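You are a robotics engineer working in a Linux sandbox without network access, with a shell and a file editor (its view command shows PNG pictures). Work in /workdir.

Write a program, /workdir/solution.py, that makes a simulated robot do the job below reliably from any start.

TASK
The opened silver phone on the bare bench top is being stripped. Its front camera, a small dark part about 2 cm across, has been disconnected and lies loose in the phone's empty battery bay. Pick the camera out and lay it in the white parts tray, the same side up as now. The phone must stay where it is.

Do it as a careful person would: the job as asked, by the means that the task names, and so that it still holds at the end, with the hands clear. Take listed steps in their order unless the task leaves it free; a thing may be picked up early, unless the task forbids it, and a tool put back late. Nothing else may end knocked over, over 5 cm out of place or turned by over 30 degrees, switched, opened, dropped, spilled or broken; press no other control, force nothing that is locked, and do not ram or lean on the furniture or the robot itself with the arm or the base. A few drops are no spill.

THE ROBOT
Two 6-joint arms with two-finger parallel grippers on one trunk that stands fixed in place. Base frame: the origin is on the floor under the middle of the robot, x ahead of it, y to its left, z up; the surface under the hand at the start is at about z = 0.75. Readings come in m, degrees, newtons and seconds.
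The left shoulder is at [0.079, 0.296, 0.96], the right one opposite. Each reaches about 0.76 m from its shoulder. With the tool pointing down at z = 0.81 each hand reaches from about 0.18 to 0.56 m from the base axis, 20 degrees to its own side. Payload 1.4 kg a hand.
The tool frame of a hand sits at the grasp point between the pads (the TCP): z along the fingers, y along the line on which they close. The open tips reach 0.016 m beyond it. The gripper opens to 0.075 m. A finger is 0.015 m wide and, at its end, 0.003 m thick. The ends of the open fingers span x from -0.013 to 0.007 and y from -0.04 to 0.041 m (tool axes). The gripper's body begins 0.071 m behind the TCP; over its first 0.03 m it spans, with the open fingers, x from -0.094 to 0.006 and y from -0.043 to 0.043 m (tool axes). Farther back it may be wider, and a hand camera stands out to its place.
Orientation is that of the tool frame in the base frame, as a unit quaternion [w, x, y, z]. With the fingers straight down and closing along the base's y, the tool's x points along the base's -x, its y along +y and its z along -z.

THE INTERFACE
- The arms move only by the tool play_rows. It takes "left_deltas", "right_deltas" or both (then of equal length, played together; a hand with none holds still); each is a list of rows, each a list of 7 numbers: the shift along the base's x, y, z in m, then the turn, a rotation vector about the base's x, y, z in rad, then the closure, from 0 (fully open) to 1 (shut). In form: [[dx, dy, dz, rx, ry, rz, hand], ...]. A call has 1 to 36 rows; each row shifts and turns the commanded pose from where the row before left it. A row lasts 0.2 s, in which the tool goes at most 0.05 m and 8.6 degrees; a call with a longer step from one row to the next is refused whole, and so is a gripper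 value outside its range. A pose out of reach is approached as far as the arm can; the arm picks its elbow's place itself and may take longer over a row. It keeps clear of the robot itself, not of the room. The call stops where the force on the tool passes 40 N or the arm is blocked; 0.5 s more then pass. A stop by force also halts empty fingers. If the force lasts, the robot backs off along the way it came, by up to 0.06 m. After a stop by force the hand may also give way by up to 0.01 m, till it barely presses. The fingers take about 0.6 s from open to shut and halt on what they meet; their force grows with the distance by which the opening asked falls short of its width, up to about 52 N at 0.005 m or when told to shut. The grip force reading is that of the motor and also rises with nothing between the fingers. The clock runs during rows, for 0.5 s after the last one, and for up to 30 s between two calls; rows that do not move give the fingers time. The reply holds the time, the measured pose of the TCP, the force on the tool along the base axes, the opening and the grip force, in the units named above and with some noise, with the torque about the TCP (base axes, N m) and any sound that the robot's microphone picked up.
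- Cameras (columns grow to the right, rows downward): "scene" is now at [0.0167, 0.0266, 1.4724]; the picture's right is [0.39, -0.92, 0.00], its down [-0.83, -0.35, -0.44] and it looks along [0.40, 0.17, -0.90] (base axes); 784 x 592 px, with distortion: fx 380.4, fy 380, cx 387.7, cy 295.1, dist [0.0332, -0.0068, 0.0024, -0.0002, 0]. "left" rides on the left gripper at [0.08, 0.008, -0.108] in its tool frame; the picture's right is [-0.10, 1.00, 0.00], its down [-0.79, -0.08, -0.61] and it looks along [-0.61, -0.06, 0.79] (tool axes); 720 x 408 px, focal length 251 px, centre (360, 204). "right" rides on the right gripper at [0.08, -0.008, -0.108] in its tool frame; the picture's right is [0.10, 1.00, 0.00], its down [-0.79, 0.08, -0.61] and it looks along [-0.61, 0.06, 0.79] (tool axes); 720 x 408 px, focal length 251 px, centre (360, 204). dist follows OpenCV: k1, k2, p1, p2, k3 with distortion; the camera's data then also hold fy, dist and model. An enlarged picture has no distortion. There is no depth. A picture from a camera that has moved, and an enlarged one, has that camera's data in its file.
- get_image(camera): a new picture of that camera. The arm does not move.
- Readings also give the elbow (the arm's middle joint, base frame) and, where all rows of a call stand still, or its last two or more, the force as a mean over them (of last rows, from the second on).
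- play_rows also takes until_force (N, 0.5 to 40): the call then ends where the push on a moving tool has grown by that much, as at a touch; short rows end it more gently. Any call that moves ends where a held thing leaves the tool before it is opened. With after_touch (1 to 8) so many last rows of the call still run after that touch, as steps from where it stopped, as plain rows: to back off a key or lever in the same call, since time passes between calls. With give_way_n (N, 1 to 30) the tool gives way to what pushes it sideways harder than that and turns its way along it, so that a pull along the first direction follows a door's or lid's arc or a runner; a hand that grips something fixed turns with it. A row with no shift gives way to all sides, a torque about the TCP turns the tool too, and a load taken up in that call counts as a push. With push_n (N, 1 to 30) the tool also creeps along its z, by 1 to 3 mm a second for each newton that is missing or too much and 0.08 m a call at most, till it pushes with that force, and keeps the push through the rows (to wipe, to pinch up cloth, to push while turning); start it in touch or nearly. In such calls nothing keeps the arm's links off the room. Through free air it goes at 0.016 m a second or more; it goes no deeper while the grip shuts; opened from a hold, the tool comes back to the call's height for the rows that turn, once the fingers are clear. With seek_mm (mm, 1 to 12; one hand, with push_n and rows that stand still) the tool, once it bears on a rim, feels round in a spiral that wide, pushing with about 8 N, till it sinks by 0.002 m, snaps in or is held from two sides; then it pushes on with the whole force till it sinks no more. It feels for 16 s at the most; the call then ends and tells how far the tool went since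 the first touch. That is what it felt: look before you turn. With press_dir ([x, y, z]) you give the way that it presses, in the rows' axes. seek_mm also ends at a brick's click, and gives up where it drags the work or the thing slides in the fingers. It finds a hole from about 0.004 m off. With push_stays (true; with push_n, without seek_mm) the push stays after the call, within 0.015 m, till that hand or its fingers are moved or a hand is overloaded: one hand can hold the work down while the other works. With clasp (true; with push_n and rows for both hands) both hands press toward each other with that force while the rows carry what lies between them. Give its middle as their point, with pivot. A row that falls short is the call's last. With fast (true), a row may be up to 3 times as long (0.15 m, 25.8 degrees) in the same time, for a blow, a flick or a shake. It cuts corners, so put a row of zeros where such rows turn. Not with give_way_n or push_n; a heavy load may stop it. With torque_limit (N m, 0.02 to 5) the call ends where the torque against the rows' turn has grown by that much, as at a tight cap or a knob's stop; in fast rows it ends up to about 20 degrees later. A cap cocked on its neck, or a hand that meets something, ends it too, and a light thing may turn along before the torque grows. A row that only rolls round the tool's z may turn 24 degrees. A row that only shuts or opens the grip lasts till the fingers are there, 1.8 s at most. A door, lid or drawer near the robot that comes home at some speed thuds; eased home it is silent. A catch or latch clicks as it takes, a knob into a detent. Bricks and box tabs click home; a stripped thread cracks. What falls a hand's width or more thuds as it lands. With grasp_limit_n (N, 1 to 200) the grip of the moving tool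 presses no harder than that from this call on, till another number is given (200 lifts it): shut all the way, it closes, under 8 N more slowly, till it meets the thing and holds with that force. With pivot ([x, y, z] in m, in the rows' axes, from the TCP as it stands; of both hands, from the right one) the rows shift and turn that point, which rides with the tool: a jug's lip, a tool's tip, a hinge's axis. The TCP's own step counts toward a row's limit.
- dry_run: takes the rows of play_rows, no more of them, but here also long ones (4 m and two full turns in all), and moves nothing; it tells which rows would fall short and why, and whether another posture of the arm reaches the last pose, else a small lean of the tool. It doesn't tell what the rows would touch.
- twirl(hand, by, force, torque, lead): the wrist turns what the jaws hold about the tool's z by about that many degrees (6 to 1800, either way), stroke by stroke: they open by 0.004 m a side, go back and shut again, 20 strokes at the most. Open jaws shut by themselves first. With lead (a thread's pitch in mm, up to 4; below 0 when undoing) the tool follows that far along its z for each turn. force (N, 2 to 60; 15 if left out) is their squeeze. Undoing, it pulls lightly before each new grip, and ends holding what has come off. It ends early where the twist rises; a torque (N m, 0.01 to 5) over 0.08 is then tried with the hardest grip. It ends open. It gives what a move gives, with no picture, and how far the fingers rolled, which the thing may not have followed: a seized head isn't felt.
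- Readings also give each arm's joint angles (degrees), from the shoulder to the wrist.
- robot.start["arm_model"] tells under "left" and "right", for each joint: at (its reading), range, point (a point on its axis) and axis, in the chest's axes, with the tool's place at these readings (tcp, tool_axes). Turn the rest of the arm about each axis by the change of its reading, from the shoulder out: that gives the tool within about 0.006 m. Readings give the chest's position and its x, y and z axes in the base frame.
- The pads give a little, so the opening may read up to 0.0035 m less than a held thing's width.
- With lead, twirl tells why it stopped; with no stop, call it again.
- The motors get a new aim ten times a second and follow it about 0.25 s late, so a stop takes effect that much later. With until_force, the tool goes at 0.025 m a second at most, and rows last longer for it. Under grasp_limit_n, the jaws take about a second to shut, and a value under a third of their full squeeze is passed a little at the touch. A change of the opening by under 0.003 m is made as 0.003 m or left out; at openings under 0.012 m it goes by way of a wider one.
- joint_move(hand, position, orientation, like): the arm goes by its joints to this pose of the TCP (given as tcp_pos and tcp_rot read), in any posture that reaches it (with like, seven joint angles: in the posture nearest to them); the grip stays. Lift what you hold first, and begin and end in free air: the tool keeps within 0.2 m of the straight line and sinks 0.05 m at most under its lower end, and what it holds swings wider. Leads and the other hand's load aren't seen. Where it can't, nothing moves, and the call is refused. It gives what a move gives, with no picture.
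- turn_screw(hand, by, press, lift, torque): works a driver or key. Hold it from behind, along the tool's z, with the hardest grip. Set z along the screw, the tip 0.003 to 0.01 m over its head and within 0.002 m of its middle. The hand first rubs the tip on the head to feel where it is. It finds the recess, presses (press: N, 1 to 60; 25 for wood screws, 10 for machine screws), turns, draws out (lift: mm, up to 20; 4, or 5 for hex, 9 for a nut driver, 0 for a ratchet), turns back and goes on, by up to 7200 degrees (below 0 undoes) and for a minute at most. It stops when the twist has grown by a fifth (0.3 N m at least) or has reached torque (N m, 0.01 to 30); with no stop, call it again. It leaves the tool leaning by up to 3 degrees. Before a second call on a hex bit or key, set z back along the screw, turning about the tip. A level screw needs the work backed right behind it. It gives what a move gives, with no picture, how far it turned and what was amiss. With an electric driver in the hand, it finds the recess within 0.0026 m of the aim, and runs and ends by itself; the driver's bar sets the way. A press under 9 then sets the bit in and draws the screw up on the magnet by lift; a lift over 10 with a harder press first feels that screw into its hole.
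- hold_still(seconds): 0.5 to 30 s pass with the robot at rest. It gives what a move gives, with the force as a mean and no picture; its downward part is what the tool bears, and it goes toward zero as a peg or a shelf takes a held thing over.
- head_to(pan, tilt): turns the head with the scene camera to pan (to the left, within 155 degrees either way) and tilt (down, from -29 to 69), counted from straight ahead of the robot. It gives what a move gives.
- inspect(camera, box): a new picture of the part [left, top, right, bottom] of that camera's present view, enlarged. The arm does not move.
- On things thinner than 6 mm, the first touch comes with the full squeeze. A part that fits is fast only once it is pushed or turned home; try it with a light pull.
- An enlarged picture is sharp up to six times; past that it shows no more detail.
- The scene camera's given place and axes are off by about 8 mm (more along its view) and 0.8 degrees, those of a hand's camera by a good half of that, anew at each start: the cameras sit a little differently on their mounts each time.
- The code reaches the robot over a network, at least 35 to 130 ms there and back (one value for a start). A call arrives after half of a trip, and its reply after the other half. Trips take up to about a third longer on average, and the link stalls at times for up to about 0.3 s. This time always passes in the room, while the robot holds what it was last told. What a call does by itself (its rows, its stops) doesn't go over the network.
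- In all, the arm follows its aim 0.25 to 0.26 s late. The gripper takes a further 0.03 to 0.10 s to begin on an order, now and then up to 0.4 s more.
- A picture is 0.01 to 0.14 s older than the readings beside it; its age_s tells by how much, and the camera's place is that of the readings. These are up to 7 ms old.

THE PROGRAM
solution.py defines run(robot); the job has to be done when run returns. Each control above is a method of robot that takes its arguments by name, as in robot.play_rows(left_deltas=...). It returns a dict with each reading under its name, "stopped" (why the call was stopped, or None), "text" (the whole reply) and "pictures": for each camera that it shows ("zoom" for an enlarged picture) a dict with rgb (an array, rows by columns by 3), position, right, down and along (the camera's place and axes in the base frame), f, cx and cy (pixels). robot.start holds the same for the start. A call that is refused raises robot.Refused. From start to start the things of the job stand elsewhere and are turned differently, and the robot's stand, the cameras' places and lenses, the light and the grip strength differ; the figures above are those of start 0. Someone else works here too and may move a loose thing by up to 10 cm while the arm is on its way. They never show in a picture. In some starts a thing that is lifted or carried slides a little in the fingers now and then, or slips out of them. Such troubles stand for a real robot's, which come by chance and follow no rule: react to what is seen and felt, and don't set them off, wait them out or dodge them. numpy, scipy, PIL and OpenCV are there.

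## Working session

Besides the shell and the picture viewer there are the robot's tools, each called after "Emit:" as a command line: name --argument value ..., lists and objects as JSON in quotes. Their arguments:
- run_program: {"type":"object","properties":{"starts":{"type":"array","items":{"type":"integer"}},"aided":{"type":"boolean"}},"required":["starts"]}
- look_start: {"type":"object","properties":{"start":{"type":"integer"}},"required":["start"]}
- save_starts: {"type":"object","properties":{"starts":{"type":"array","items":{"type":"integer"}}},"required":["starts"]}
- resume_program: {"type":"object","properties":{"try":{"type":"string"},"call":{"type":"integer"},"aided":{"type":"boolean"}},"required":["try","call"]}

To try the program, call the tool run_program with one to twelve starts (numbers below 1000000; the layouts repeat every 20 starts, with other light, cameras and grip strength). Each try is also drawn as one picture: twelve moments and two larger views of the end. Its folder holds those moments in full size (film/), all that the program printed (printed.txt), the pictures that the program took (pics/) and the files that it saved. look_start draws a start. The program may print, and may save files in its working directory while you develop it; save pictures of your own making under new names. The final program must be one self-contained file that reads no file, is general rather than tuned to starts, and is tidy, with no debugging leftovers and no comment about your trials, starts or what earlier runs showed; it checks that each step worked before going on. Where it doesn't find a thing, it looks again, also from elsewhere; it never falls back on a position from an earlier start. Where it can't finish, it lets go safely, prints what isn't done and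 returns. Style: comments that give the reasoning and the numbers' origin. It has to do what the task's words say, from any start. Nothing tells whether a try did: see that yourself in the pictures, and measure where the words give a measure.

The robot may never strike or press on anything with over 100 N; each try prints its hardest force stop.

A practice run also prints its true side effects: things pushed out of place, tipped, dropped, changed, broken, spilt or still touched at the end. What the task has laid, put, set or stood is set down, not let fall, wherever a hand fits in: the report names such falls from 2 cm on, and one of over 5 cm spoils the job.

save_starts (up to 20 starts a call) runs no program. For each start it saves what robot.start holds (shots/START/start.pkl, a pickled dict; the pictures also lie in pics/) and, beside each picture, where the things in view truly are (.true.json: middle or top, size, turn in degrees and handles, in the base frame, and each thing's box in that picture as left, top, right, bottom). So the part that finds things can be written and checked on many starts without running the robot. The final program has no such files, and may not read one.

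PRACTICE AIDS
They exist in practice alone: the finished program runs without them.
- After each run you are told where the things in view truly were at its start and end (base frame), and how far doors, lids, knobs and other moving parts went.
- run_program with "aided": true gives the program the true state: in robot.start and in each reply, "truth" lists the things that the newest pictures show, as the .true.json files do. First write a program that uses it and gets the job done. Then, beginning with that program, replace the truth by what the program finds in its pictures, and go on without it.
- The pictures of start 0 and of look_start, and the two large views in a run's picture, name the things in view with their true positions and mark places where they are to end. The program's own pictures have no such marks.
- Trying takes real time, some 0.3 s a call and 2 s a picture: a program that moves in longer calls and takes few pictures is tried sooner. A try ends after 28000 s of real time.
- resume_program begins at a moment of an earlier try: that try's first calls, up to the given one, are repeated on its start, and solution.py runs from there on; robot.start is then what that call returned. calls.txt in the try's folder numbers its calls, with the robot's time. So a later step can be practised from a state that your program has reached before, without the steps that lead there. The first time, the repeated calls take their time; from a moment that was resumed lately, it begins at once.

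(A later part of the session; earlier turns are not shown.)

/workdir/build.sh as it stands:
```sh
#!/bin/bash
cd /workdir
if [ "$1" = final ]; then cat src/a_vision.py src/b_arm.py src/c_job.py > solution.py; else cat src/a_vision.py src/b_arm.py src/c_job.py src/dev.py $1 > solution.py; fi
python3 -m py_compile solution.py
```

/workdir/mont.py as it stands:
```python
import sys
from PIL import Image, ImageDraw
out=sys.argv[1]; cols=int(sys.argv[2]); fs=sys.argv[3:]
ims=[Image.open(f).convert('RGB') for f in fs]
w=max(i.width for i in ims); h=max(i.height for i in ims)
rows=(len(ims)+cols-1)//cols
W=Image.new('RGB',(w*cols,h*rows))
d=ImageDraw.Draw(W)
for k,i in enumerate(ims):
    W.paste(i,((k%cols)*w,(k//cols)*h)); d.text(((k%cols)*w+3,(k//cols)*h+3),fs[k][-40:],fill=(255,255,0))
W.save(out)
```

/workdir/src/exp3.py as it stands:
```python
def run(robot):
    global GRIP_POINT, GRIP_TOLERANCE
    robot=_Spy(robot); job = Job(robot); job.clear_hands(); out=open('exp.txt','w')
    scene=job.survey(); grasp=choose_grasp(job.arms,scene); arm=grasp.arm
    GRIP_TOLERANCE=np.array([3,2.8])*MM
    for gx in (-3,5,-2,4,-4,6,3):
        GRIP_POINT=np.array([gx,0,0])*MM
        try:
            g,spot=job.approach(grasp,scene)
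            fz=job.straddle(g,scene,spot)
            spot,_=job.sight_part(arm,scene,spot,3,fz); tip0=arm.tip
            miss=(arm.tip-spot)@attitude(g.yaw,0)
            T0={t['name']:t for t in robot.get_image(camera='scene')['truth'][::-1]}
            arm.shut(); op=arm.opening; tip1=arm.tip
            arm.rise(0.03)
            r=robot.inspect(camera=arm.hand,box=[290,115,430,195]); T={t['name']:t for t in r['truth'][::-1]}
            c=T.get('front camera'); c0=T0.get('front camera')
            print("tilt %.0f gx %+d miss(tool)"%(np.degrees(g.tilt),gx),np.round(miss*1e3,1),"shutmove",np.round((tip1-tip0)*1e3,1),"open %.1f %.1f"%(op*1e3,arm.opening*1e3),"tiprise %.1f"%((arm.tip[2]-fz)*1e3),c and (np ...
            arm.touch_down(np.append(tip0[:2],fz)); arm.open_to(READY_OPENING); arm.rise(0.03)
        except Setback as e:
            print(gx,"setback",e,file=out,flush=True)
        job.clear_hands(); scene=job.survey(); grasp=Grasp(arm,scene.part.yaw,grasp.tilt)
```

Emit:
run_program --starts '[26,40,43]' --aided true

```text
start 26: the program ran to its end; ended at 406 s after 451 calls; force stops 0; side effects: none; picture: runs/016_start26/film.png
truly, at the start (base frame, m): front camera middle [0.476, 0.049, 0.753], turned -90.0 degrees; white parts tray top [0.447, -0.21, 0.753], turned -165.0 degrees; opened phone middle [0.48, 0.04, 0.753], turned -90.0 degrees; speaker module middle [0.43, 0.02, 0.753], turned -90.0 degrees; logic board middle [0.49, 0.032, 0.753], turned -90.0 degrees; parts tray middle [0.447, -0.21, 0.757], turned -165.0 degrees; opened phone middle [0.747, 0.23, 0.8], turned -85.0 degrees; mobile phone middle [0.76, 0.224, 0.786], turned -88.0 degrees; table fan middle [0.601, 0.474, 0.935], turned -90.0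 degrees; fan rotor middle [0.597, 0.409, 1.156], turned to -0.2 degrees (shut 0.0, open 360.0); tilting fan head middle [0.597, 0.439, 1.157], turned to -0.0 degrees (shut 0.0, open 30.0)
truly, at the end (base frame, m): front camera middle [0.487, 0.065, 0.753], turned -91.0 degrees; white parts tray top [0.447, -0.21, 0.753], turned -165.0 degrees; opened phone middle [0.484, 0.05, 0.753], turned -90.0 degrees; parts tray middle [0.447, -0.21, 0.757], turned -165.0 degrees; fan dial middle [0.566, 0.481, 0.951], turned to 0.0 degrees (shut 0.0, open 120.0); phone screw middle [0.422, 0.04, 0.753], turned -90.0 degrees; speaker module middle [0.434, 0.031, 0.753], turned -90.0 degrees; table fan middle [0.601, 0.474, 0.935], turned -90.0 degrees; phone screw middle [0.453, 0.037, 0.753], turned -90.0 degrees; phone screw middle [0.446, 0.022, 0.753], turned -90.0 degrees; fan rotor middle [0.597, 0.409, 1.156], turned to -0.2 degrees (shut 0.0, open 360.0)
truly, parts that move: fan rotor turns from 0 (shut) to 360 (open) degrees: -0.2 at the start, -0.2 to -0.2 on the way, -0.2 at the end; tilting fan head turns from 0 (shut) to 30 (open) degrees: -0 at the start, -0 to -0 on the way, -0 at the end; fan dial turns from 0 (shut) to 120 (open) degrees: 0 at the start, 0 to 0 on the way, 0 at the end; tweezer arm turns from 0 (shut) to 3 (open) degrees: 3.2 at the start, 3.2 to 3.2 on the way, 3.2 at the end

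start 40: the program ran to its end; ended at 502 s after 594 calls; force stops 0; side effects: none; picture: runs/016_start40/film.png
truly, at the start (base frame, m): front camera middle [0.476, 0.149, 0.753], turned -90.0 degrees; white parts tray top [0.422, -0.036, 0.753], turned -24.0 degrees; opened phone middle [0.48, 0.14, 0.753], turned -90.0 degrees; speaker module middle [0.43, 0.12, 0.753], turned -90.0 degrees; logic board middle [0.49, 0.132, 0.753], turned -90.0 degrees; parts tray middle [0.422, -0.036, 0.757], turned -24.0 degrees; rear camera middle [0.541, 0.12, 0.753], turned -90.0 degrees; speaker module middle [0.699, 0.306, 0.8], turned -85.0 degrees; fan dial middle [0.566, 0.581, 0.951], turned to 0.0 degrees (shut 0.0, open 120.0); opened phone middle [0.747, 0.33, 0.8], turned -85.0 degrees; table fan middle [0.601, 0.574, 0.935], turned -90.0 degrees; logic board middle [0.757, 0.322, 0.799], turned -85.0 degrees; opened phone middle [0.759, 0.327, 0.793], turned -82.0 degrees; fan rotor middle [0.597, 0.509, 1.156], turned to -0.2 degrees (shut 0.0, open 360.0); mobile phone middle [0.76, 0.324, 0.786], turned -88.0 degrees; tilting fan head middle [0.597, 0.539, 1.157], turned to -0.0 degrees (shut 0.0, open 30.0)
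truly, at the end (base frame, m): front camera middle [0.48, 0.146, 0.753], turned -90.0 degrees; white parts tray top [0.422, -0.036, 0.753], turned -24.0 degrees; opened phone middle [0.481, 0.136, 0.753], turned -91.0 degrees; phone screw middle [0.418, 0.126, 0.753], turned -91.0 degrees; speaker module middle [0.43, 0.117, 0.753], turned -91.0 degrees; phone screw middle [0.449, 0.123, 0.753], turned -91.0 degrees; phone screw middle [0.442, 0.108, 0.753], turned -91.0 degrees; logic board middle [0.49, 0.127, 0.753], turned -91.0 degrees; parts tray middle [0.422, -0.036, 0.757], turned -24.0 degrees; phone screw middle [0.511, 0.107, 0.753], turned -91.0 degrees; phone screw middle [0.531, 0.124, 0.753], turned -91.0 degrees; fan dial middle [0.566, 0.581, 0.951], turned to 0.0 degrees (shut 0.0, open 120.0); rear camera middle [0.542, 0.115, 0.753], turned -91.0 degrees
truly, parts that move: fan dial turns from 0 (shut) to 120 (open) degrees: 0 at the start, 0 to 0 on the way, 0 at the end; fan rotor turns from 0 (shut) to 360 (open) degrees: -0.2 at the start, -0.2 to -0.2 on the way, -0.2 at the end; tilting fan head turns from 0 (shut) to 30 (open) degrees: -0 at the start, -0 to -0 on the way, -0 at the end; tweezer arm turns from 0 (shut) to 3 (open) degrees: 3.2 at the start, 3.2 to 3.2 on the way, 3.2 at the end

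start 43: the program crashed; ended at 388 s after 455 calls; force stops 0; side effects: none; picture: runs/016_start43/film.png
truly, at the start (base frame, m): front camera middle [0.526, 0.099, 0.753], turned -90.0 degrees; white parts tray top [0.459, -0.085, 0.753], turned 34.0 degrees; opened phone middle [0.53, 0.09, 0.753], turned -90.0 degrees; parts tray middle [0.459, -0.085, 0.757], turned 34.0 degrees; speaker module middle [0.48, 0.07, 0.753], turned -90.0 degrees; logic board middle [0.539, 0.082, 0.753], turned -90.0 degrees
truly, at the end (base frame, m): front camera middle [0.532, 0.103, 0.752], turned -88.0 degrees; white parts tray top [0.459, -0.085, 0.753], turned 34.0 degrees; opened phone middle [0.532, 0.093, 0.754], turned -89.0 degrees; parts tray middle [0.459, -0.085, 0.757], turned 34.0 degrees; phone screw middle [0.47, 0.081, 0.753], turned -89.0 degrees; speaker module middle [0.482, 0.072, 0.754], turned -89.0 degrees; phone screw middle [0.501, 0.079, 0.753], turned -89.0 degrees; phone screw middle [0.494, 0.064, 0.753], turned -89.0 degrees
truly, parts that move: tweezer arm turns from 0 (shut) to 3 (open) degrees: 3.2 at the start, 3.2 to 3.2 on the way, 3.2 at the end; fan dial turns from 0 (shut) to 120 (open) degrees: 0 at the start, 0 to 0 on the way, 0 at the end
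Traceback (most recent call last):
  File "solution.py", line 847, in run
    job.clear_hands(); scene=job.survey(); grasp=Grasp(arm,scene.part.yaw,grasp.tilt)
                             ~~~~~~~~~~^^
  File "solution.py", line 635, in survey
    raise Setback("the phone, the tray or the part (lens up) is not in sight")
<run_path>.Setback: the phone, the tray or the part (lens up) is not in sight
```

```bash
cd /workdir && for d in runs/016_*; do echo $d; cat $d/exp.txt; done
```

```text
runs/016_start26
tilt 27 gx -3 miss(tool) [-4.1  0.4  0.6] shutmove [ 0.3 -0.5 -0.1] open 9.2 9.2 tiprise 23.9 (np.float64(25.0), -91.0, [0.018, 0.017, 0.004]) -92.0
tilt 27 gx +5 miss(tool) [ 4.2  1.5 -0.5] shutmove [ 1.1 -0.3 -0.1] open 9.2 9.2 tiprise 21.9 (np.float64(21.0), -91.0, [0.018, 0.017, 0.004]) -91.0
tilt 30 gx -2 miss(tool) [-3.7  1.5  0. ] shutmove [ 0.7 -0.8 -0.2] open 9.5 9.5 tiprise 24.5 (np.float64(24.0), -90.0, [0.018, 0.017, 0.004]) -91.0
tilt 30 gx +4 miss(tool) [ 2.1  0.7 -0.2] shutmove [ 0.1 -0.  -0.6] open 0.0 0.0 tiprise 27.1 (np.float64(0.0), -91.0, [0.018, 0.017, 0.004]) -91.0
-4 setback the part is out of reach
6 setback the part is out of reach
3 setback the part is out of reach
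runs/016_start40
tilt 6 gx -3 miss(tool) [-3.8 -0.1  0. ] shutmove [0.9 0.1 0.4] open 9.8 9.8 tiprise 25.2 (np.float64(25.0), -90.0, [0.018, 0.017, 0.004]) -90.0
tilt 6 gx +5 miss(tool) [ 2.5 -0.1  0. ] shutmove [ 0.9 -0.8 -0.3] open 9.5 9.5 tiprise 25.6 (np.float64(26.0), -90.0, [0.018, 0.017, 0.004]) -90.0
tilt 6 gx -2 miss(tool) [-1.6 -0.   0. ] shutmove [0.5 0.6 0.2] open 9.5 9.5 tiprise 29.2 (np.float64(28.0), -90.0, [0.018, 0.017, 0.004]) -90.0
tilt 6 gx +4 miss(tool) [ 2.7 -0.2  0. ] shutmove [0.5 0.  0.3] open 9.5 9.5 tiprise 30.9 (np.float64(30.0), -90.0, [0.018, 0.017, 0.004]) -90.0
tilt 6 gx -4 miss(tool) [-4.4  0.   0. ] shutmove [0.7 0.  0. ] open 9.5 9.5 tiprise 27.1 (np.float64(27.0), -89.0, [0.018, 0.017, 0.004]) -90.0
tilt 6 gx +6 miss(tool) [ 5.3 -0.9  0. ] shutmove [ 0.7 -0.   0.7] open 9.5 9.5 tiprise 28.0 (np.float64(27.0), -90.0, [0.018, 0.017, 0.004]) -90.0
tilt 6 gx +3 miss(tool) [ 0.1 -0.5  0. ] shutmove [ 1.7 -0.8 -0.3] open 9.5 9.5 tiprise 28.1 (np.float64(29.0), -90.0, [0.018, 0.017, 0.004]) -90.0
runs/016_start43
tilt 18 gx -3 miss(tool) [-5.5 -1.   0. ] shutmove [ 0.4 -0.   0.4] open 9.5 9.5 tiprise 24.1 (np.float64(24.0), -90.0, [0.018, 0.017, 0.004]) -90.0
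tilt 18 gx +5 miss(tool) [ 4.  -0.3 -0.7] shutmove [ 3.5 -0.1  2.7] open 0.0 0.0 tiprise 24.8 (np.float64(0.0), -87.0, [0.018, 0.017, 0.004]) -90.0
tilt 18 gx -2 miss(tool) [-5.  -0.5  0. ] shutmove [0.8 0.7 0.3] open 9.5 9.5 tiprise 25.4 (np.float64(24.0), -87.0, [0.018, 0.017, 0.004]) -87.0
tilt 18 gx +4 miss(tool) [ 2.2  0.2 -0.5] shutmove [ 0.8 -0.8  1.5] open 0.0 0.0 tiprise 24.1 (np.float64(-1.0), -89.0, [0.018, 0.017, 0.004]) -87.0
```

```bash
cd /workdir && grep -n "shut" runs/016_start43/dev.txt; tail -135 runs/016_start43/dev.txt | cut -c1-130 | sed -e 's/s tray.*//' -e 's/   move . tip//' -e 's/open .* Fz/Fz/' | sed -n '20,115p'; ls runs/016_start43/pics | grep png | tail -22 | tr '\n' ' '
```

```text
58:shut tip [536.5, 108.3, 752.7] open 9.5 grip 16.3
235:shut tip [530.9, 107.4, 755.8] open 0.0 grip 0.2
336:shut tip [541.1, 110.3, 752.5] open 9.5 grip 18.3
506:shut tip [533.4, 110.2, 754.8] open 0.0 grip 3.7
 [535.3, 109.9, 757.8] lead [1.0, 0.6, 5.0] Fz 1.5 t 311.7
 [533.0, 111.9, 758.0] lead [-2.3, 2.0, -4.0] Fz -1.8 t 312.7
  #365 inspect left camera [532.0, 102.0, 753.0] -87  phone [532.0, 93.0, 753.0] -89 
   match_part Found([537.7, 111.8] 4 0.80)
sight_part tip-spot [-4.6, 0.1, 5.2] yaw 4 offset [-3.7, -2.0, -1.0]
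 [530.6, 112.8, 754.2] lead [-2.4, 0.9, -3.8] Fz -1.9 t 314.0
 [529.0, 114.0, 754.3] lead [-5.2, 2.6, -7.7] Fz -2.7 t 314.8
 [533.7, 111.5, 761.7] lead [-2.5, 1.1, -4.3] Fz -1.0 t 315.7
 [533.7, 111.2, 762.2] lead [-2.2, 0.6, -5.8] Fz -1.2 t 316.5
 [532.8, 112.5, 762.0] lead [-2.8, 1.6, -8.0] Fz -1.3 t 317.2
 [531.6, 112.7, 762.3] lead [-4.1, 2.1, -9.7] Fz -2.6 t 318.0
 [532.7, 112.3, 764.7] lead [-3.7, 2.2, -9.3] Fz -1.9 t 318.8
 [532.2, 112.8, 765.0] lead [-4.4, 2.9, -11.0] Fz -2.2 t 319.6
 [533.1, 112.4, 767.7] lead [-3.9, 3.0, -10.3] Fz -3.0 t 320.4
 [532.3, 112.7, 768.4] lead [-4.7, 3.5, -11.6] Fz -2.7 t 321.1
rise tip [532.3, 112.7, 768.4] open 17.4 grip 0.0
 [533.2, 111.7, 769.3] lead [-4.4, 3.1, -8.7] Fz -1.4 t 321.9
 [533.2, 111.2, 769.9] lead [-4.7, 2.7, -6.1] Fz -0.9 t 322.7
 [533.7, 111.3, 769.9] lead [-4.5, 2.6, -4.1] Fz -1.2 t 323.4
 [534.9, 111.3, 769.4] lead [-3.2, 2.6, -2.6] Fz 0.4 t 324.2
 [535.7, 110.7, 768.9] lead [-1.9, 1.9, -1.1] Fz -0.1 t 325.0
 [536.1, 110.4, 767.4] lead [-0.4, 1.2, -0.6] Fz 0.4 t 325.8
 [533.1, 111.6, 763.8] lead [-2.2, 1.9, -2.2] Fz 0.9 t 326.6
 [534.3, 111.1, 763.5] lead [-1.3, 1.4, -0.5] Fz 0.1 t 327.3
 [533.1, 111.0, 761.4] lead [-2.3, 1.2, -0.6] Fz 0.0 t 328.1
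  #385 inspect left camera [532.0, 102.0, 753.0] -87  phone [532.0, 93.0, 753.0] -89 
   match_part Found([535.9, 111.4] 4 0.81)
sight_part tip-spot [-2.8, -0.4, 8.6] yaw 4 offset [-3.7, -2.0, -1.0]
 [533.5, 110.9, 760.9] lead [-1.2, 1.0, 0.9] Fz 0.3 t 329.3
 [532.5, 111.8, 758.4] lead [-1.4, 1.8, 0.4] Fz 1.4 t 330.1
 [533.4, 111.5, 758.1] lead [-0.2, 1.8, 2.1] Fz -0.2 t 330.9
 [532.1, 111.1, 755.6] lead [-0.8, 1.6, 1.6] Fz 0.5 t 331.6
 [533.0, 111.1, 755.1] lead [0.2, 1.5, 3.1] Fz 0.4 t 332.4
 [532.9, 110.8, 753.9] lead [0.7, 1.3, 3.9] Fz 0.5 t 333.2
 [532.6, 111.0, 753.3] lead [0.9, 1.3, 5.3] Fz 2.6 t 333.9
  #393 inspect left camera [532.0, 102.0, 753.0] -87  phone [532.0, 93.0, 753.0] -89 
   match_part Found([534.8, 111.1] 4 0.78)
sight_part tip-spot [-2.2, -0.0, 0.5] yaw 4 offset [-3.7, -2.0, -1.0]
== straddle 0.7528
  #394 inspect left camera [532.0, 102.0, 753.0] -87  phone [532.0, 93.0, 753.0] -89 
   match_part Found([534.8, 111.0] 4 0.77)
sight_part tip-spot [-2.2, 0.0, 0.5] yaw 4 offset [-3.7, -2.0, -1.0]
  #395 get_image scene camera [532.0, 102.0, 753.0] -87  phone [532.0, 93.0, 753.0] -89 
shut tip [533.4, 110.2, 754.8] open 0.0 grip 3.7
 [532.1, 111.9, 755.0] lead [-1.3, 1.7, 0.2] Fz -0.6 t 337.4
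 [531.9, 110.9, 757.7] lead [-2.2, 1.6, -1.1] Fz 0.4 t 338.4
 [534.0, 110.9, 760.9] lead [-0.9, 2.0, 0.1] Fz -0.5 t 339.2
 [534.0, 110.3, 762.0] lead [-0.6, 1.7, -0.8] Fz -0.6 t 340.0
 [532.9, 110.3, 761.9] lead [-1.5, 1.7, -2.9] Fz -0.9 t 340.7
 [532.1, 111.0, 763.2] lead [-2.5, 2.5, -3.6] Fz -1.5 t 341.5
 [533.2, 110.3, 765.7] lead [-2.1, 2.2, -3.1] Fz 0.4 t 342.3
 [530.6, 111.4, 776.8] lead [-4.7, 3.3, -11.0] Fz -2.6 t 343.5
rise tip [530.6, 111.4, 776.8] open 0.0 grip 2.9
  #405 inspect left camera [533.0, 100.0, 752.0] -89  phone [532.0, 91.0, 754.0] -89 
 [532.1, 110.8, 778.4] lead [-4.2, 2.9, -7.4] Fz -1.0 t 344.3
 [532.6, 111.5, 778.4] lead [-4.0, 3.4, -5.4] Fz -0.9 t 345.1
 [533.3, 110.2, 778.4] lead [-3.2, 2.4, -3.4] Fz -1.2 t 345.8
 [534.4, 109.8, 778.5] lead [-1.8, 1.6, -1.3] Fz -0.1 t 346.6
 [533.4, 110.5, 775.0] lead [-1.9, 1.6, -2.8] Fz 0.0 t 347.4
 [532.9, 111.4, 772.9] lead [-2.0, 2.3, -2.9] Fz 0.3 t 348.2
 [533.4, 111.0, 772.9] lead [-1.3, 2.0, -0.9] Fz 0.7 t 348.9
 [533.8, 110.6, 772.5] lead [-0.5, 1.6, 0.7] Fz -0.2 t 349.7
 [532.6, 110.6, 769.8] lead [-1.1, 1.4, -0.0] Fz 0.6 t 350.5
 [532.5, 110.6, 768.9] lead [-1.2, 1.1, 1.1] Fz 1.4 t 351.3
 [533.5, 110.7, 768.1] lead [-0.2, 1.1, 2.3] Fz 0.8 t 352.0
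 [533.5, 110.7, 766.8] lead [0.3, 0.9, 3.0] Fz 0.3 t 352.8
 [532.3, 111.1, 764.5] lead [-0.5, 1.2, 2.7] Fz 0.0 t 353.6
 [532.3, 110.9, 763.5] lead [-0.6, 1.0, 3.7] Fz 0.8 t 354.4
 [533.4, 110.7, 763.2] lead [0.4, 0.7, 5.3] Fz 1.4 t 355.1
 [533.0, 110.9, 760.8] lead [0.3, 0.8, 4.9] Fz 0.6 t 355.9
 [533.2, 110.7, 760.6] lead [0.7, 0.5, 6.7] Fz 0.7 t 356.7
 [532.7, 111.3, 758.3] lead [0.6, 0.9, 6.4] Fz 1.0 t 357.4
 [533.3, 110.3, 758.0] lead [1.2, 0.0, 8.1] Fz 1.6 t 358.2
 [533.3, 111.3, 756.4] lead [1.5, 0.7, 8.5] Fz 1.8 t 359.0
 [532.4, 110.7, 754.4] lead [1.0, 0.2, 8.5] Fz 1.8 t 359.8
 [532.6, 111.2, 754.4] lead [1.1, 0.5, 10.5] Fz 3.8 t 360.6
 [532.5, 111.5, 754.2] lead [1.0, 0.9, 12.3] Fz 5.1 t 361.4
 [532.1, 110.8, 754.2] lead [0.6, 0.4, 14.3] Fz 5.1 t 362.2
 [532.4, 111.1, 754.1] lead [0.7, 0.6, 16.2] Fz 5.9 t 362.9
 [532.4, 110.8, 754.1] lead [0.6, 0.3, 18.2] Fz 5.8 t 363.7
 [532.6, 111.0, 754.4] lead [0.2, 0.2, 8.8] Fz 3.3 t 364.7
touch_down tip [532.6, 111.0, 754.4] open 0.0 grip 3.1
open_to tip [532.6, 110.8, 753.9] open 17.1 grip 0.0
 [532.2, 111.8, 754.8] lead [-0.4, 1.0, 0.9] Fz 0.5 t 366.9
 [530.1, 112.0, 755.9] lead [-2.6, 1.8, -2.0] Fz -1.4 t 367.7
 [532.7, 110.3, 760.9] lead [-1.3, 0.7, 1.0] Fz -0.3 t 368.5
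 [532.7, 111.1, 761.2] lead [-1.3, 1.3, -0.7] Fz 0.0 t 369.2
 [531.7, 110.9, 761.2] lead [-2.2, 1.2, -2.7] Fz -1.8 t 370.0
 [531.8, 111.4, 762.1] lead [-2.6, 1.8, -3.8] Fz -1.7 t 370.8
 [531.3, 110.9, 763.8] lead [-3.5, 1.6, -4.1] Fz -0.4 t 371.5
 [530.8, 111.6, 764.1] lead [-4.6, 2.3, -5.8] Fz -1.9 t 372.3
 [529.9, 111.8, 779.9] lead [-5.5, 2.5, -9.7] Fz -3.0 t 373.5
rise tip [529.9, 111.8, 779.9] open 17.1 grip 0.0
 [202.1, 344.5, 930.5] lead [2.1, 4.5, 0.5] Fz 2.3 t 376.7
== clear_hands None
  #445 get_image scene camera [532.0, 103.0, 752.0] -88  phone [532.0, 93.0, 754.0] -89 
352_scene.png 353_zoom.png 356_zoom.png 358_zoom.png 370_zoom.png 382_zoom.png 394_zoom.png 401_zoom.png 422_zoom.png 430_zoom.png 431_zoom.png 432_scene.png 442_zoom.png 484_scene.png 485_zoom.png 486_zoom.png 488_scene.png 489_zoom.png 490_zoom.png 492_scene.png 493_zoom.png 494_zoom.png 
```

```bash
cd /workdir && python3 mont.py /tmp/m.png 2 runs/016_start43/pics/{431,442,485,353}_zoom.png
```

```text
(no output)
```

View /tmp/m.png

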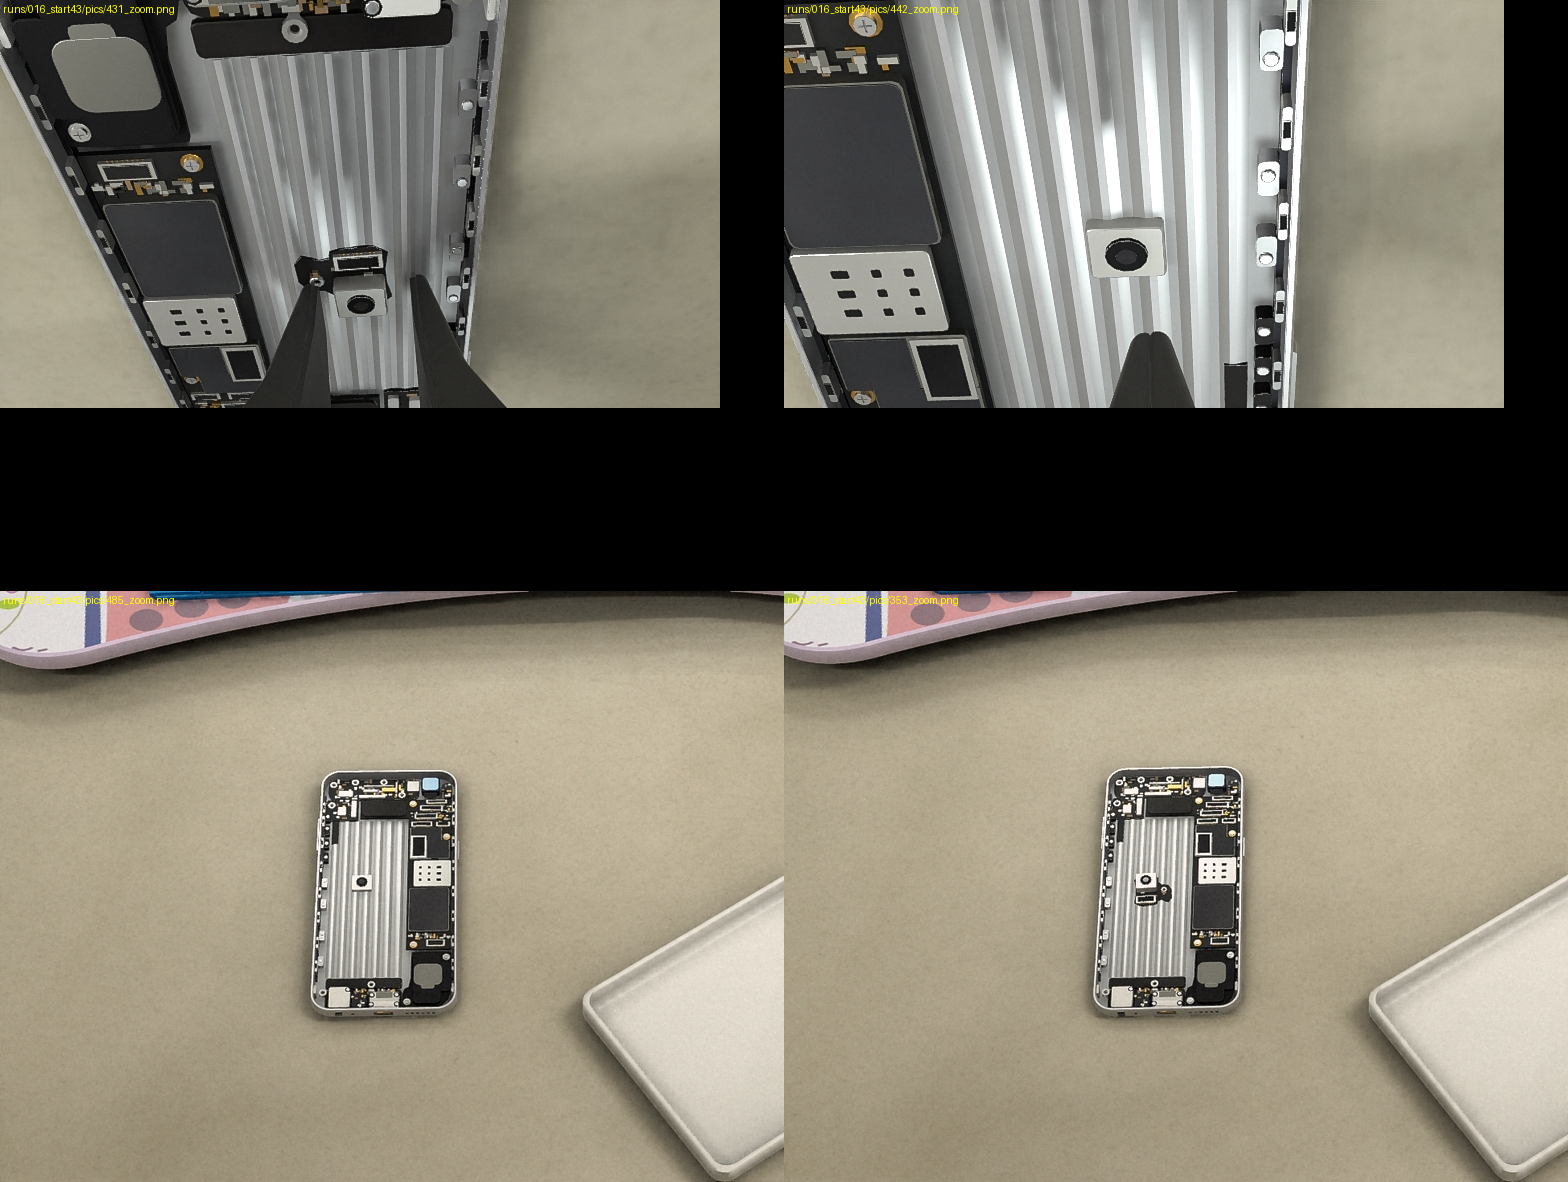

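```bash
cd /workdir && cat > phonemoves.py <<'EOF'
import re,sys,glob,numpy as np
for f in sorted(sum([glob.glob(f"runs/{p}*/dev.txt") for p in sys.argv[1:]],[])):
    last=None;steps=[];out=[]
    for l in open(f):
        m=re.search(r" phone \[(.*?)\] (-?\d+)",l)
        if m:
            p=np.array(eval(m[1]))[:2]
            if last is not None and np.abs(p-last).max()>0: out.append("%s after %s"%((p-last).astype(int).tolist(),"+".join(steps)))
            last=p;steps=[]
        elif re.match(r"touch_down|rise|shut|open_to",l): steps.append(l.split()[0])
    print(f,"; ".join(out))
EOF
python3 phonemoves.py 016
sed -i 's/for gx in (-3,5,-2,4,-4,6,3)/for gx in (-5,-2,-6,-1,-7,-8)/' src/exp3.py && ./build.sh src/exp3.py
```

```text
runs/016_start26/dev.txt [2, 1] after touch_down; [0, 7] after touch_down+open_to+rise+rise; [0, -1] after touch_down+open_to+rise; [1, 2] after touch_down; [1, 1] after touch_down
runs/016_start40/dev.txt [0, -1] after shut+rise; [0, 2] after touch_down+open_to+rise+rise; [1, -3] after shut+rise; [0, -3] after shut+rise; [0, 1] after touch_down+open_to+rise
runs/016_start43/dev.txt [1, 1] after shut+rise; [1, 0] after shut+rise; [0, 2] after touch_down+open_to+rise+rise; [0, -2] after shut+rise; [0, 2] after touch_down+open_to+rise
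```

Emit:
run_program --starts '[63,60,37]' --aided true

```text
start 63: the program crashed; ended at 65 s after 64 calls; force stops 1, the hardest at 40 N; side effects: none; picture: runs/017_start63/film.png
truly, at the start (base frame, m): front camera middle [0.526, 0.099, 0.753], turned -90.0 degrees; white parts tray top [0.459, -0.085, 0.753], turned 34.0 degrees; opened phone middle [0.53, 0.09, 0.753], turned -90.0 degrees; speaker module middle [0.48, 0.07, 0.753], turned -90.0 degrees; logic board middle [0.539, 0.082, 0.753], turned -90.0 degrees; parts tray middle [0.459, -0.085, 0.757], turned 34.0 degrees; rear camera middle [0.591, 0.07, 0.753], turned -90.0 degrees
truly, at the end (base frame, m): front camera middle [0.524, 0.099, 0.753], turned -89.0 degrees; white parts tray top [0.459, -0.085, 0.753], turned 34.0 degrees; opened phone middle [0.53, 0.089, 0.753], turned -90.0 degrees; speaker module middle [0.48, 0.07, 0.753], turned -90.0 degrees; logic board middle [0.54, 0.081, 0.753], turned -90.0 degrees; parts tray middle [0.459, -0.085, 0.757], turned 34.0 degrees; phone screw middle [0.561, 0.061, 0.753], turned -90.0 degrees; phone screw middle [0.581, 0.078, 0.753], turned -90.0 degrees; rear camera middle [0.591, 0.069, 0.753], turned -90.0 degrees; fan dial middle [0.616, 0.531, 0.951], turned to 0.0 degrees (shut 0.0, open 120.0)
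truly, parts that move: fan dial turns from 0 (shut) to 120 (open) degrees: 0 at the start, 0 to 0 on the way, 0 at the end; tweezer arm turns from 0 (shut) to 3 (open) degrees: 3.2 at the start, 3.2 to 3.2 on the way, 3.2 at the end
Traceback (most recent call last):
  File "solution.py", line 847, in run
    job.clear_hands(); scene=job.survey(); grasp=Grasp(arm,scene.part.yaw,grasp.tilt)
    ~~~~~~~~~~~~~~~^^
  File "solution.py", line 790, in g
    r = f(*a, **k)
  File "solution.py", line 616, in clear_hands
    arm.move(park, attitude(0, 0), step=0.035)
    ~~~~~~~~^^^^^^^^^^^^^^^^^^^^^^^^^^^^^^^^^^
  File "solution.py", line 790, in g
    r = f(*a, **k)
  File "solution.py", line 479, in move
    self.play([[*(np.append(shift, swing) / count).tolist(), self.closure]] * count)
    ~~~~~~~~~^^^^^^^^^^^^^^^^^^^^^^^^^^^^^^^^^^^^^^^^^^^^^^^^^^^^^^^^^^^^^^^^^^^^^^^
  File "solution.py", line 471, in play
    raise Setback(f"the {self.hand} arm: {reply['stopped'] or 'out of reach'}")
<run_path>.Setback: the left arm: stopped in row 12 (left hand): the force on the tool passed its limit at 40 N (the readings are from after the stop); the commanded pose is now the measured one

start 60: the program ran to its end; ended at 474 s after 558 calls; force stops 0; side effects: none; picture: runs/017_start60/film.png
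truly, at the start (base frame, m): front camera middle [0.476, 0.149, 0.753], turned -90.0 degrees; white parts tray top [0.422, -0.036, 0.753], turned -23.0 degrees; opened phone middle [0.48, 0.14, 0.753], turned -90.0 degrees; speaker module middle [0.43, 0.12, 0.753], turned -90.0 degrees; parts tray middle [0.422, -0.036, 0.757], turned -23.0 degrees; logic board middle [0.489, 0.132, 0.753], turned -90.0 degrees; speaker module middle [0.699, 0.306, 0.8], turned -85.0 degrees; opened phone middle [0.747, 0.33, 0.8], turned -85.0 degrees; logic board middle [0.757, 0.323, 0.799], turned -85.0 degrees; opened phone middle [0.759, 0.328, 0.793], turned -81.0 degrees; mobile phone middle [0.76, 0.324, 0.786], turned -88.0 degrees; logic board middle [0.77, 0.321, 0.792], turned -81.0 degrees; fan rotor middle [0.597, 0.51, 1.156], turned to -0.2 degrees (shut 0.0, open 360.0); table fan middle [0.601, 0.574, 0.935], turned -90.0 degrees; tilting fan head middle [0.597, 0.539, 1.157], turned to -0.0 degrees (shut 0.0, open 30.0)
truly, at the end (base frame, m): front camera middle [0.475, 0.149, 0.753], turned -97.0 degrees; white parts tray top [0.422, -0.036, 0.753], turned -23.0 degrees; opened phone middle [0.482, 0.135, 0.753], turned -94.0 degrees; phone screw middle [0.419, 0.128, 0.753], turned -94.0 degrees; speaker module middle [0.43, 0.119, 0.753], turned -94.0 degrees; phone screw middle [0.45, 0.124, 0.753], turned -94.0 degrees; phone screw middle [0.442, 0.109, 0.753], turned -94.0 degrees; logic board middle [0.491, 0.126, 0.753], turned -94.0 degrees; parts tray middle [0.422, -0.036, 0.757], turned -23.0 degrees; fan dial middle [0.566, 0.581, 0.951], turned to 0.0 degrees (shut 0.0, open 120.0); phone screw middle [0.51, 0.105, 0.753], turned -94.0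 degrees; phone screw middle [0.531, 0.12, 0.753], turned -94.0 degrees
truly, parts that move: fan rotor turns from 0 (shut) to 360 (open) degrees: -0.2 at the start, -0.2 to -0.2 on the way, -0.2 at the end; tilting fan head turns from 0 (shut) to 30 (open) degrees: -0 at the start, -0 to -0 on the way, -0 at the end; fan dial turns from 0 (shut) to 120 (open) degrees: 0 at the start, 0 to 0 on the way, 0 at the end; tweezer arm turns from 0 (shut) to 3 (open) degrees: 3.2 at the start, 3.2 to 3.2 on the way, 3.2 at the end

start 37: the program ran to its end; ended at 553 s after 605 calls; force stops 0; side effects: none; picture: runs/017_start37/film.png
truly, at the start (base frame, m): front camera middle [0.426, 0.049, 0.753], turned -90.0 degrees; white parts tray top [0.383, -0.212, 0.753], turned -156.0 degrees; opened phone middle [0.43, 0.04, 0.753], turned -90.0 degrees; fan dial middle [0.516, 0.481, 0.951], turned to 0.0 degrees (shut 0.0, open 120.0); parts tray middle [0.383, -0.212, 0.757], turned -156.0 degrees; table fan middle [0.551, 0.474, 0.935], turned -90.0 degrees; speaker module middle [0.38, 0.02, 0.753], turned -90.0 degrees; logic board middle [0.44, 0.032, 0.753], turned -90.0 degrees; tilting fan head middle [0.547, 0.439, 1.157], turned to -0.0 degrees (shut 0.0, open 30.0); rear camera middle [0.491, 0.02, 0.753], turned -90.0 degrees; warming plate dial middle [0.538, 0.78, 0.78], turned to 0.0 degrees (shut 0.0, open 120.0); fan rotor middle [0.547, 0.409, 1.156], turned to -0.2 degrees (shut 0.0, open 360.0); mobile phone middle [0.62, 0.642, 0.754], turned -88.0 degrees; warming plate middle [0.615, 0.8, 0.789], turned -90.0 degrees; right bench drawer middle [0.43, 0.87, 0.64], slid to 0.0 (shut 0.0, open 0.33)
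truly, at the end (base frame, m): front camera middle [0.42, 0.064, 0.753], turned -71.0 degrees; white parts tray top [0.383, -0.212, 0.753], turned -156.0 degrees; opened phone middle [0.44, 0.056, 0.753], turned -89.0 degrees; parts tray middle [0.383, -0.212, 0.757], turned -156.0 degrees; fan dial middle [0.516, 0.481, 0.951], turned to 0.0 degrees (shut 0.0, open 120.0); table fan middle [0.551, 0.474, 0.935], turned -90.0 degrees; phone screw middle [0.378, 0.044, 0.753], turned -89.0 degrees; speaker module middle [0.39, 0.036, 0.753], turned -89.0 degrees; fan rotor middle [0.547, 0.409, 1.156], turned to -0.2 degrees (shut 0.0, open 360.0); phone screw middle [0.409, 0.042, 0.753], turned -89.0 degrees; tilting fan head middle [0.547, 0.439, 1.157], turned to -0.0 degrees (shut 0.0, open 30.0); phone screw middle [0.403, 0.027, 0.753], turned -89.0 degrees; logic board middle [0.45, 0.048, 0.753], turned -89.0 degrees
truly, parts that move: fan dial turns from 0 (shut) to 120 (open) degrees: 0 at the start, 0 to 0 on the way, 0 at the end; tilting fan head turns from 0 (shut) to 30 (open) degrees: -0 at the start, -0 to -0 on the way, -0 at the end; warming plate dial turns from 0 (shut) to 120 (open) degrees: 0 at the start, 0 to 0 on the way, 0 at the end; fan rotor turns from 0 (shut) to 360 (open) degrees: -0.2 at the start, -0.2 to -0.2 on the way, -0.2 at the end; right bench drawer slides from 0 (shut) to 330 (open) mm: 0 at the start, 0 to 0 on the way, 0 at the end; lamp switch turns from -12 (shut) to 12 (open) degrees: 12 at the start, 12 to 12 on the way, 12 at the end
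```

```bash
cd /workdir && for d in runs/017_*; do echo $d; sed -e 's/np.float64//' -e 's/, \[0.018.*\])/)/' $d/exp.txt; done; python3 phonemoves.py 017
```

```text
runs/017_start37
tilt 15 gx -5 miss(tool) [-6.7 -0.4  0. ] shutmove [ 0.9  1.2 -0.2] open 0.0 0.0 tiprise 19.3 ((0.0), -75.0) -90.0
tilt 15 gx -2 miss(tool) [-3.6  0.3 -0.6] shutmove [-0.3  0.2 -0.4] open 9.3 9.3 tiprise 30.0 ((29.0), -75.0) -75.0
tilt 15 gx -6 miss(tool) [-7. -1.  2.] shutmove [-0.3 -0.1  0.9] open 0.0 0.0 tiprise 22.8 ((0.0), -73.0) -73.0
tilt 15 gx -1 miss(tool) [-3.2 -1.4 -0.7] shutmove [-0.7  1.3 -0.4] open 9.3 9.3 tiprise 19.8 ((20.0), -74.0) -73.0
tilt 15 gx -7 miss(tool) [-7.4 -2.1  0. ] shutmove [ 3.2  3.8 -0.4] open 0.0 0.0 tiprise 19.8 ((0.0), -74.0) -74.0
tilt 15 gx -8 miss(tool) [-10.7  -0.    0. ] shutmove [1.8 2.3 0.2] open 0.0 0.0 tiprise 25.9 ((0.0), -71.0) -71.0
runs/017_start60
tilt 6 gx -5 miss(tool) [-7.7  0.5  0. ] shutmove [ 0.9 -0.3  0.1] open 0.0 0.0 tiprise 25.3 ((0.0), -91.0) -90.0
tilt 6 gx -2 miss(tool) [-4.1 -0.4  0. ] shutmove [ 0.   0.5 -0. ] open 9.4 10.2 tiprise 23.9 ((24.0), -92.0) -90.0
tilt 6 gx -6 miss(tool) [-7.7 -1.1  0. ] shutmove [0.4 1.5 0.2] open 0.0 0.0 tiprise 25.7 ((0.0), -92.0) -92.0
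tilt 6 gx -1 miss(tool) [-3.7 -0.5  0. ] shutmove [0.4 1.  0.1] open 9.4 9.4 tiprise 26.9 ((26.0), -95.0) -92.0
tilt 6 gx -7 miss(tool) [-8.4  0.4 -0.8] shutmove [ 0.2  0.4 -0.4] open 0.0 0.0 tiprise 24.2 ((0.0), -96.0) -96.0
tilt 6 gx -8 miss(tool) [-11.   -0.5   0. ] shutmove [ 1.1  0.4 -0.1] open 0.0 0.0 tiprise 23.8 ((0.0), -97.0) -96.0
runs/017_start63
tilt 15 gx -5 miss(tool) [-6.6  0.1  0. ] shutmove [ 2.2 -0.9 -0.2] open 0.0 0.0 tiprise 34.3 ((0.0), -89.0) -90.0
runs/017_start37/dev.txt [1, -2] after shut+rise; [0, 1] after touch_down; [0, 3] after touch_down+open_to+rise+rise; [0, 2] after touch_down; [0, 1] after rise; [0, 1] after touch_down; [0, 1] after ; [1, 2] after touch_down; [1, -2] after shut+rise; [0, 4] after touch_down+open_to+rise+rise; [3, 4] after touch_down; [6, -4] after shut+rise; [-2, 4] after touch_down+open_to+rise+rise; [2, -5] after shut+rise; [-2, 6] after touch_down+open_to+rise+rise
runs/017_start60/dev.txt [1, -7] after shut+rise; [0, 5] after touch_down+open_to+rise+rise; [0, -3] after shut+rise; [0, 1] after touch_down+open_to+rise+rise; [0, -8] after shut+rise; [0, 8] after touch_down+open_to+rise+rise; [1, -1] after touch_down; [0, -2] after shut+rise; [0, 2] after touch_down+open_to+rise+rise; [0, 1] after touch_down; [-1, -8] after shut+rise; [1, 7] after touch_down+open_to+rise+rise; [-1, -8] after shut+rise; [1, 8] after touch_down+open_to+rise+rise
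runs/017_start63/dev.txt [0, -1] after shut+rise
```

```bash
cd /workdir && tail -22 runs/017_start63/dev.txt | cut -c1-170; head -4 runs/017_start63/dev.txt | cut -c1-150; ls runs/017_start63/film; python3 mont.py /tmp/m.png 2 runs/017_start63/film/1[01]*.png runs/017_start63/film/01*.png runs/017_start63/pics/000_scene.png
```

```text
rise tip [527.6, 109.3, 791.1] open 0.0 grip 8.8
  #48 inspect left camera [524.0, 99.0, 753.0] -89  phone [530.0, 89.0, 753.0] -90 s tray [459.0, -85.0, 757.0] 34
   move l tip [524.4, 110.6, 787.0] lead [-3.4, 0.1, -5.2] open 0.0 Fz -0.6 t 48.3
   move l tip [524.2, 111.1, 786.8] lead [-3.9, 0.6, -3.4] open 0.0 Fz -1.2 t 49.2
   move l tip [526.1, 110.1, 788.3] lead [-2.2, -0.1, 0.1] open 0.0 Fz 0.8 t 50.0
   move l tip [526.5, 109.7, 788.2] lead [-1.3, -0.7, 2.0] open 0.0 Fz -0.5 t 50.9
   move l tip [526.5, 110.2, 786.6] lead [-0.4, -0.6, 2.4] open 0.0 Fz 0.4 t 51.7
   move l tip [527.1, 110.3, 786.5] lead [1.1, -0.6, 4.2] open 0.0 Fz 0.2 t 52.6
   move l tip [528.0, 110.1, 790.8] lead [0.9, -0.2, -0.8] open 0.0 Fz -0.5 t 53.6
touch_down tip [528.0, 110.1, 790.8] open 0.0 grip 8.6
open_to tip [527.8, 110.5, 790.4] open 17.0 grip 0.0
   move l tip [528.2, 110.5, 790.3] lead [0.4, 0.0, -0.1] open 17.0 Fz 0.1 t 55.7
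   move l tip [527.0, 110.8, 790.5] lead [-0.6, 0.3, -3.9] open 17.0 Fz -0.9 t 56.6
   move l tip [525.7, 110.7, 790.9] lead [-2.3, 0.3, -7.5] open 17.0 Fz -0.6 t 57.5
   move l tip [527.3, 110.6, 796.9] lead [-1.7, 0.3, -5.6] open 17.0 Fz -1.1 t 58.4
   move l tip [527.7, 110.3, 798.0] lead [-1.6, 0.1, -6.4] open 17.0 Fz -1.4 t 59.3
   move l tip [527.1, 110.4, 801.0] lead [-2.2, 0.0, -5.5] open 17.0 Fz -0.7 t 60.1
   move l tip [529.5, 110.1, 824.5] lead [0.2, -0.3, -1.4] open 17.0 Fz -0.6 t 61.4
rise tip [529.5, 110.1, 824.5] open 17.0 grip 0.1
STOPPED stopped in row 12 (left hand): the force on the tool passed its limit at 40 N (the readings are from after the stop); the commanded pose is now the measured one
!! move Setback('the left arm: stopped in row 12 (left hand): the force on the tool passed its limit at 40 N (the readings are from after the stop); the commanded pose is
!! clear_hands Setback('the left arm: stopped in row 12 (left hand): the force on the tool passed its limit at 40 N (the readings are from after the stop); the commanded 
   move l tip [205.6, 342.1, 929.2] lead [5.6, 2.1, -0.8] open 74.9 Fz 1.7 t 2.0
   move r tip [202.8, -336.6, 931.0] lead [2.8, 3.4, 1.0] open 74.9 Fz 2.3 t 4.3
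== clear_hands None
  #4 get_image scene camera [526.0, 99.0, 753.0] -90  phone [530.0, 90.0, 753.0] -90 s tray [459.0, -85.0, 757.0] 34
00_0s.png
01_5s.png
02_11s.png
03_18s.png
04_23s.png
05_28s.png
06_36s.png
07_41s.png
08_46s.png
09_52s.png
10_65s.png
11_65s.png
```

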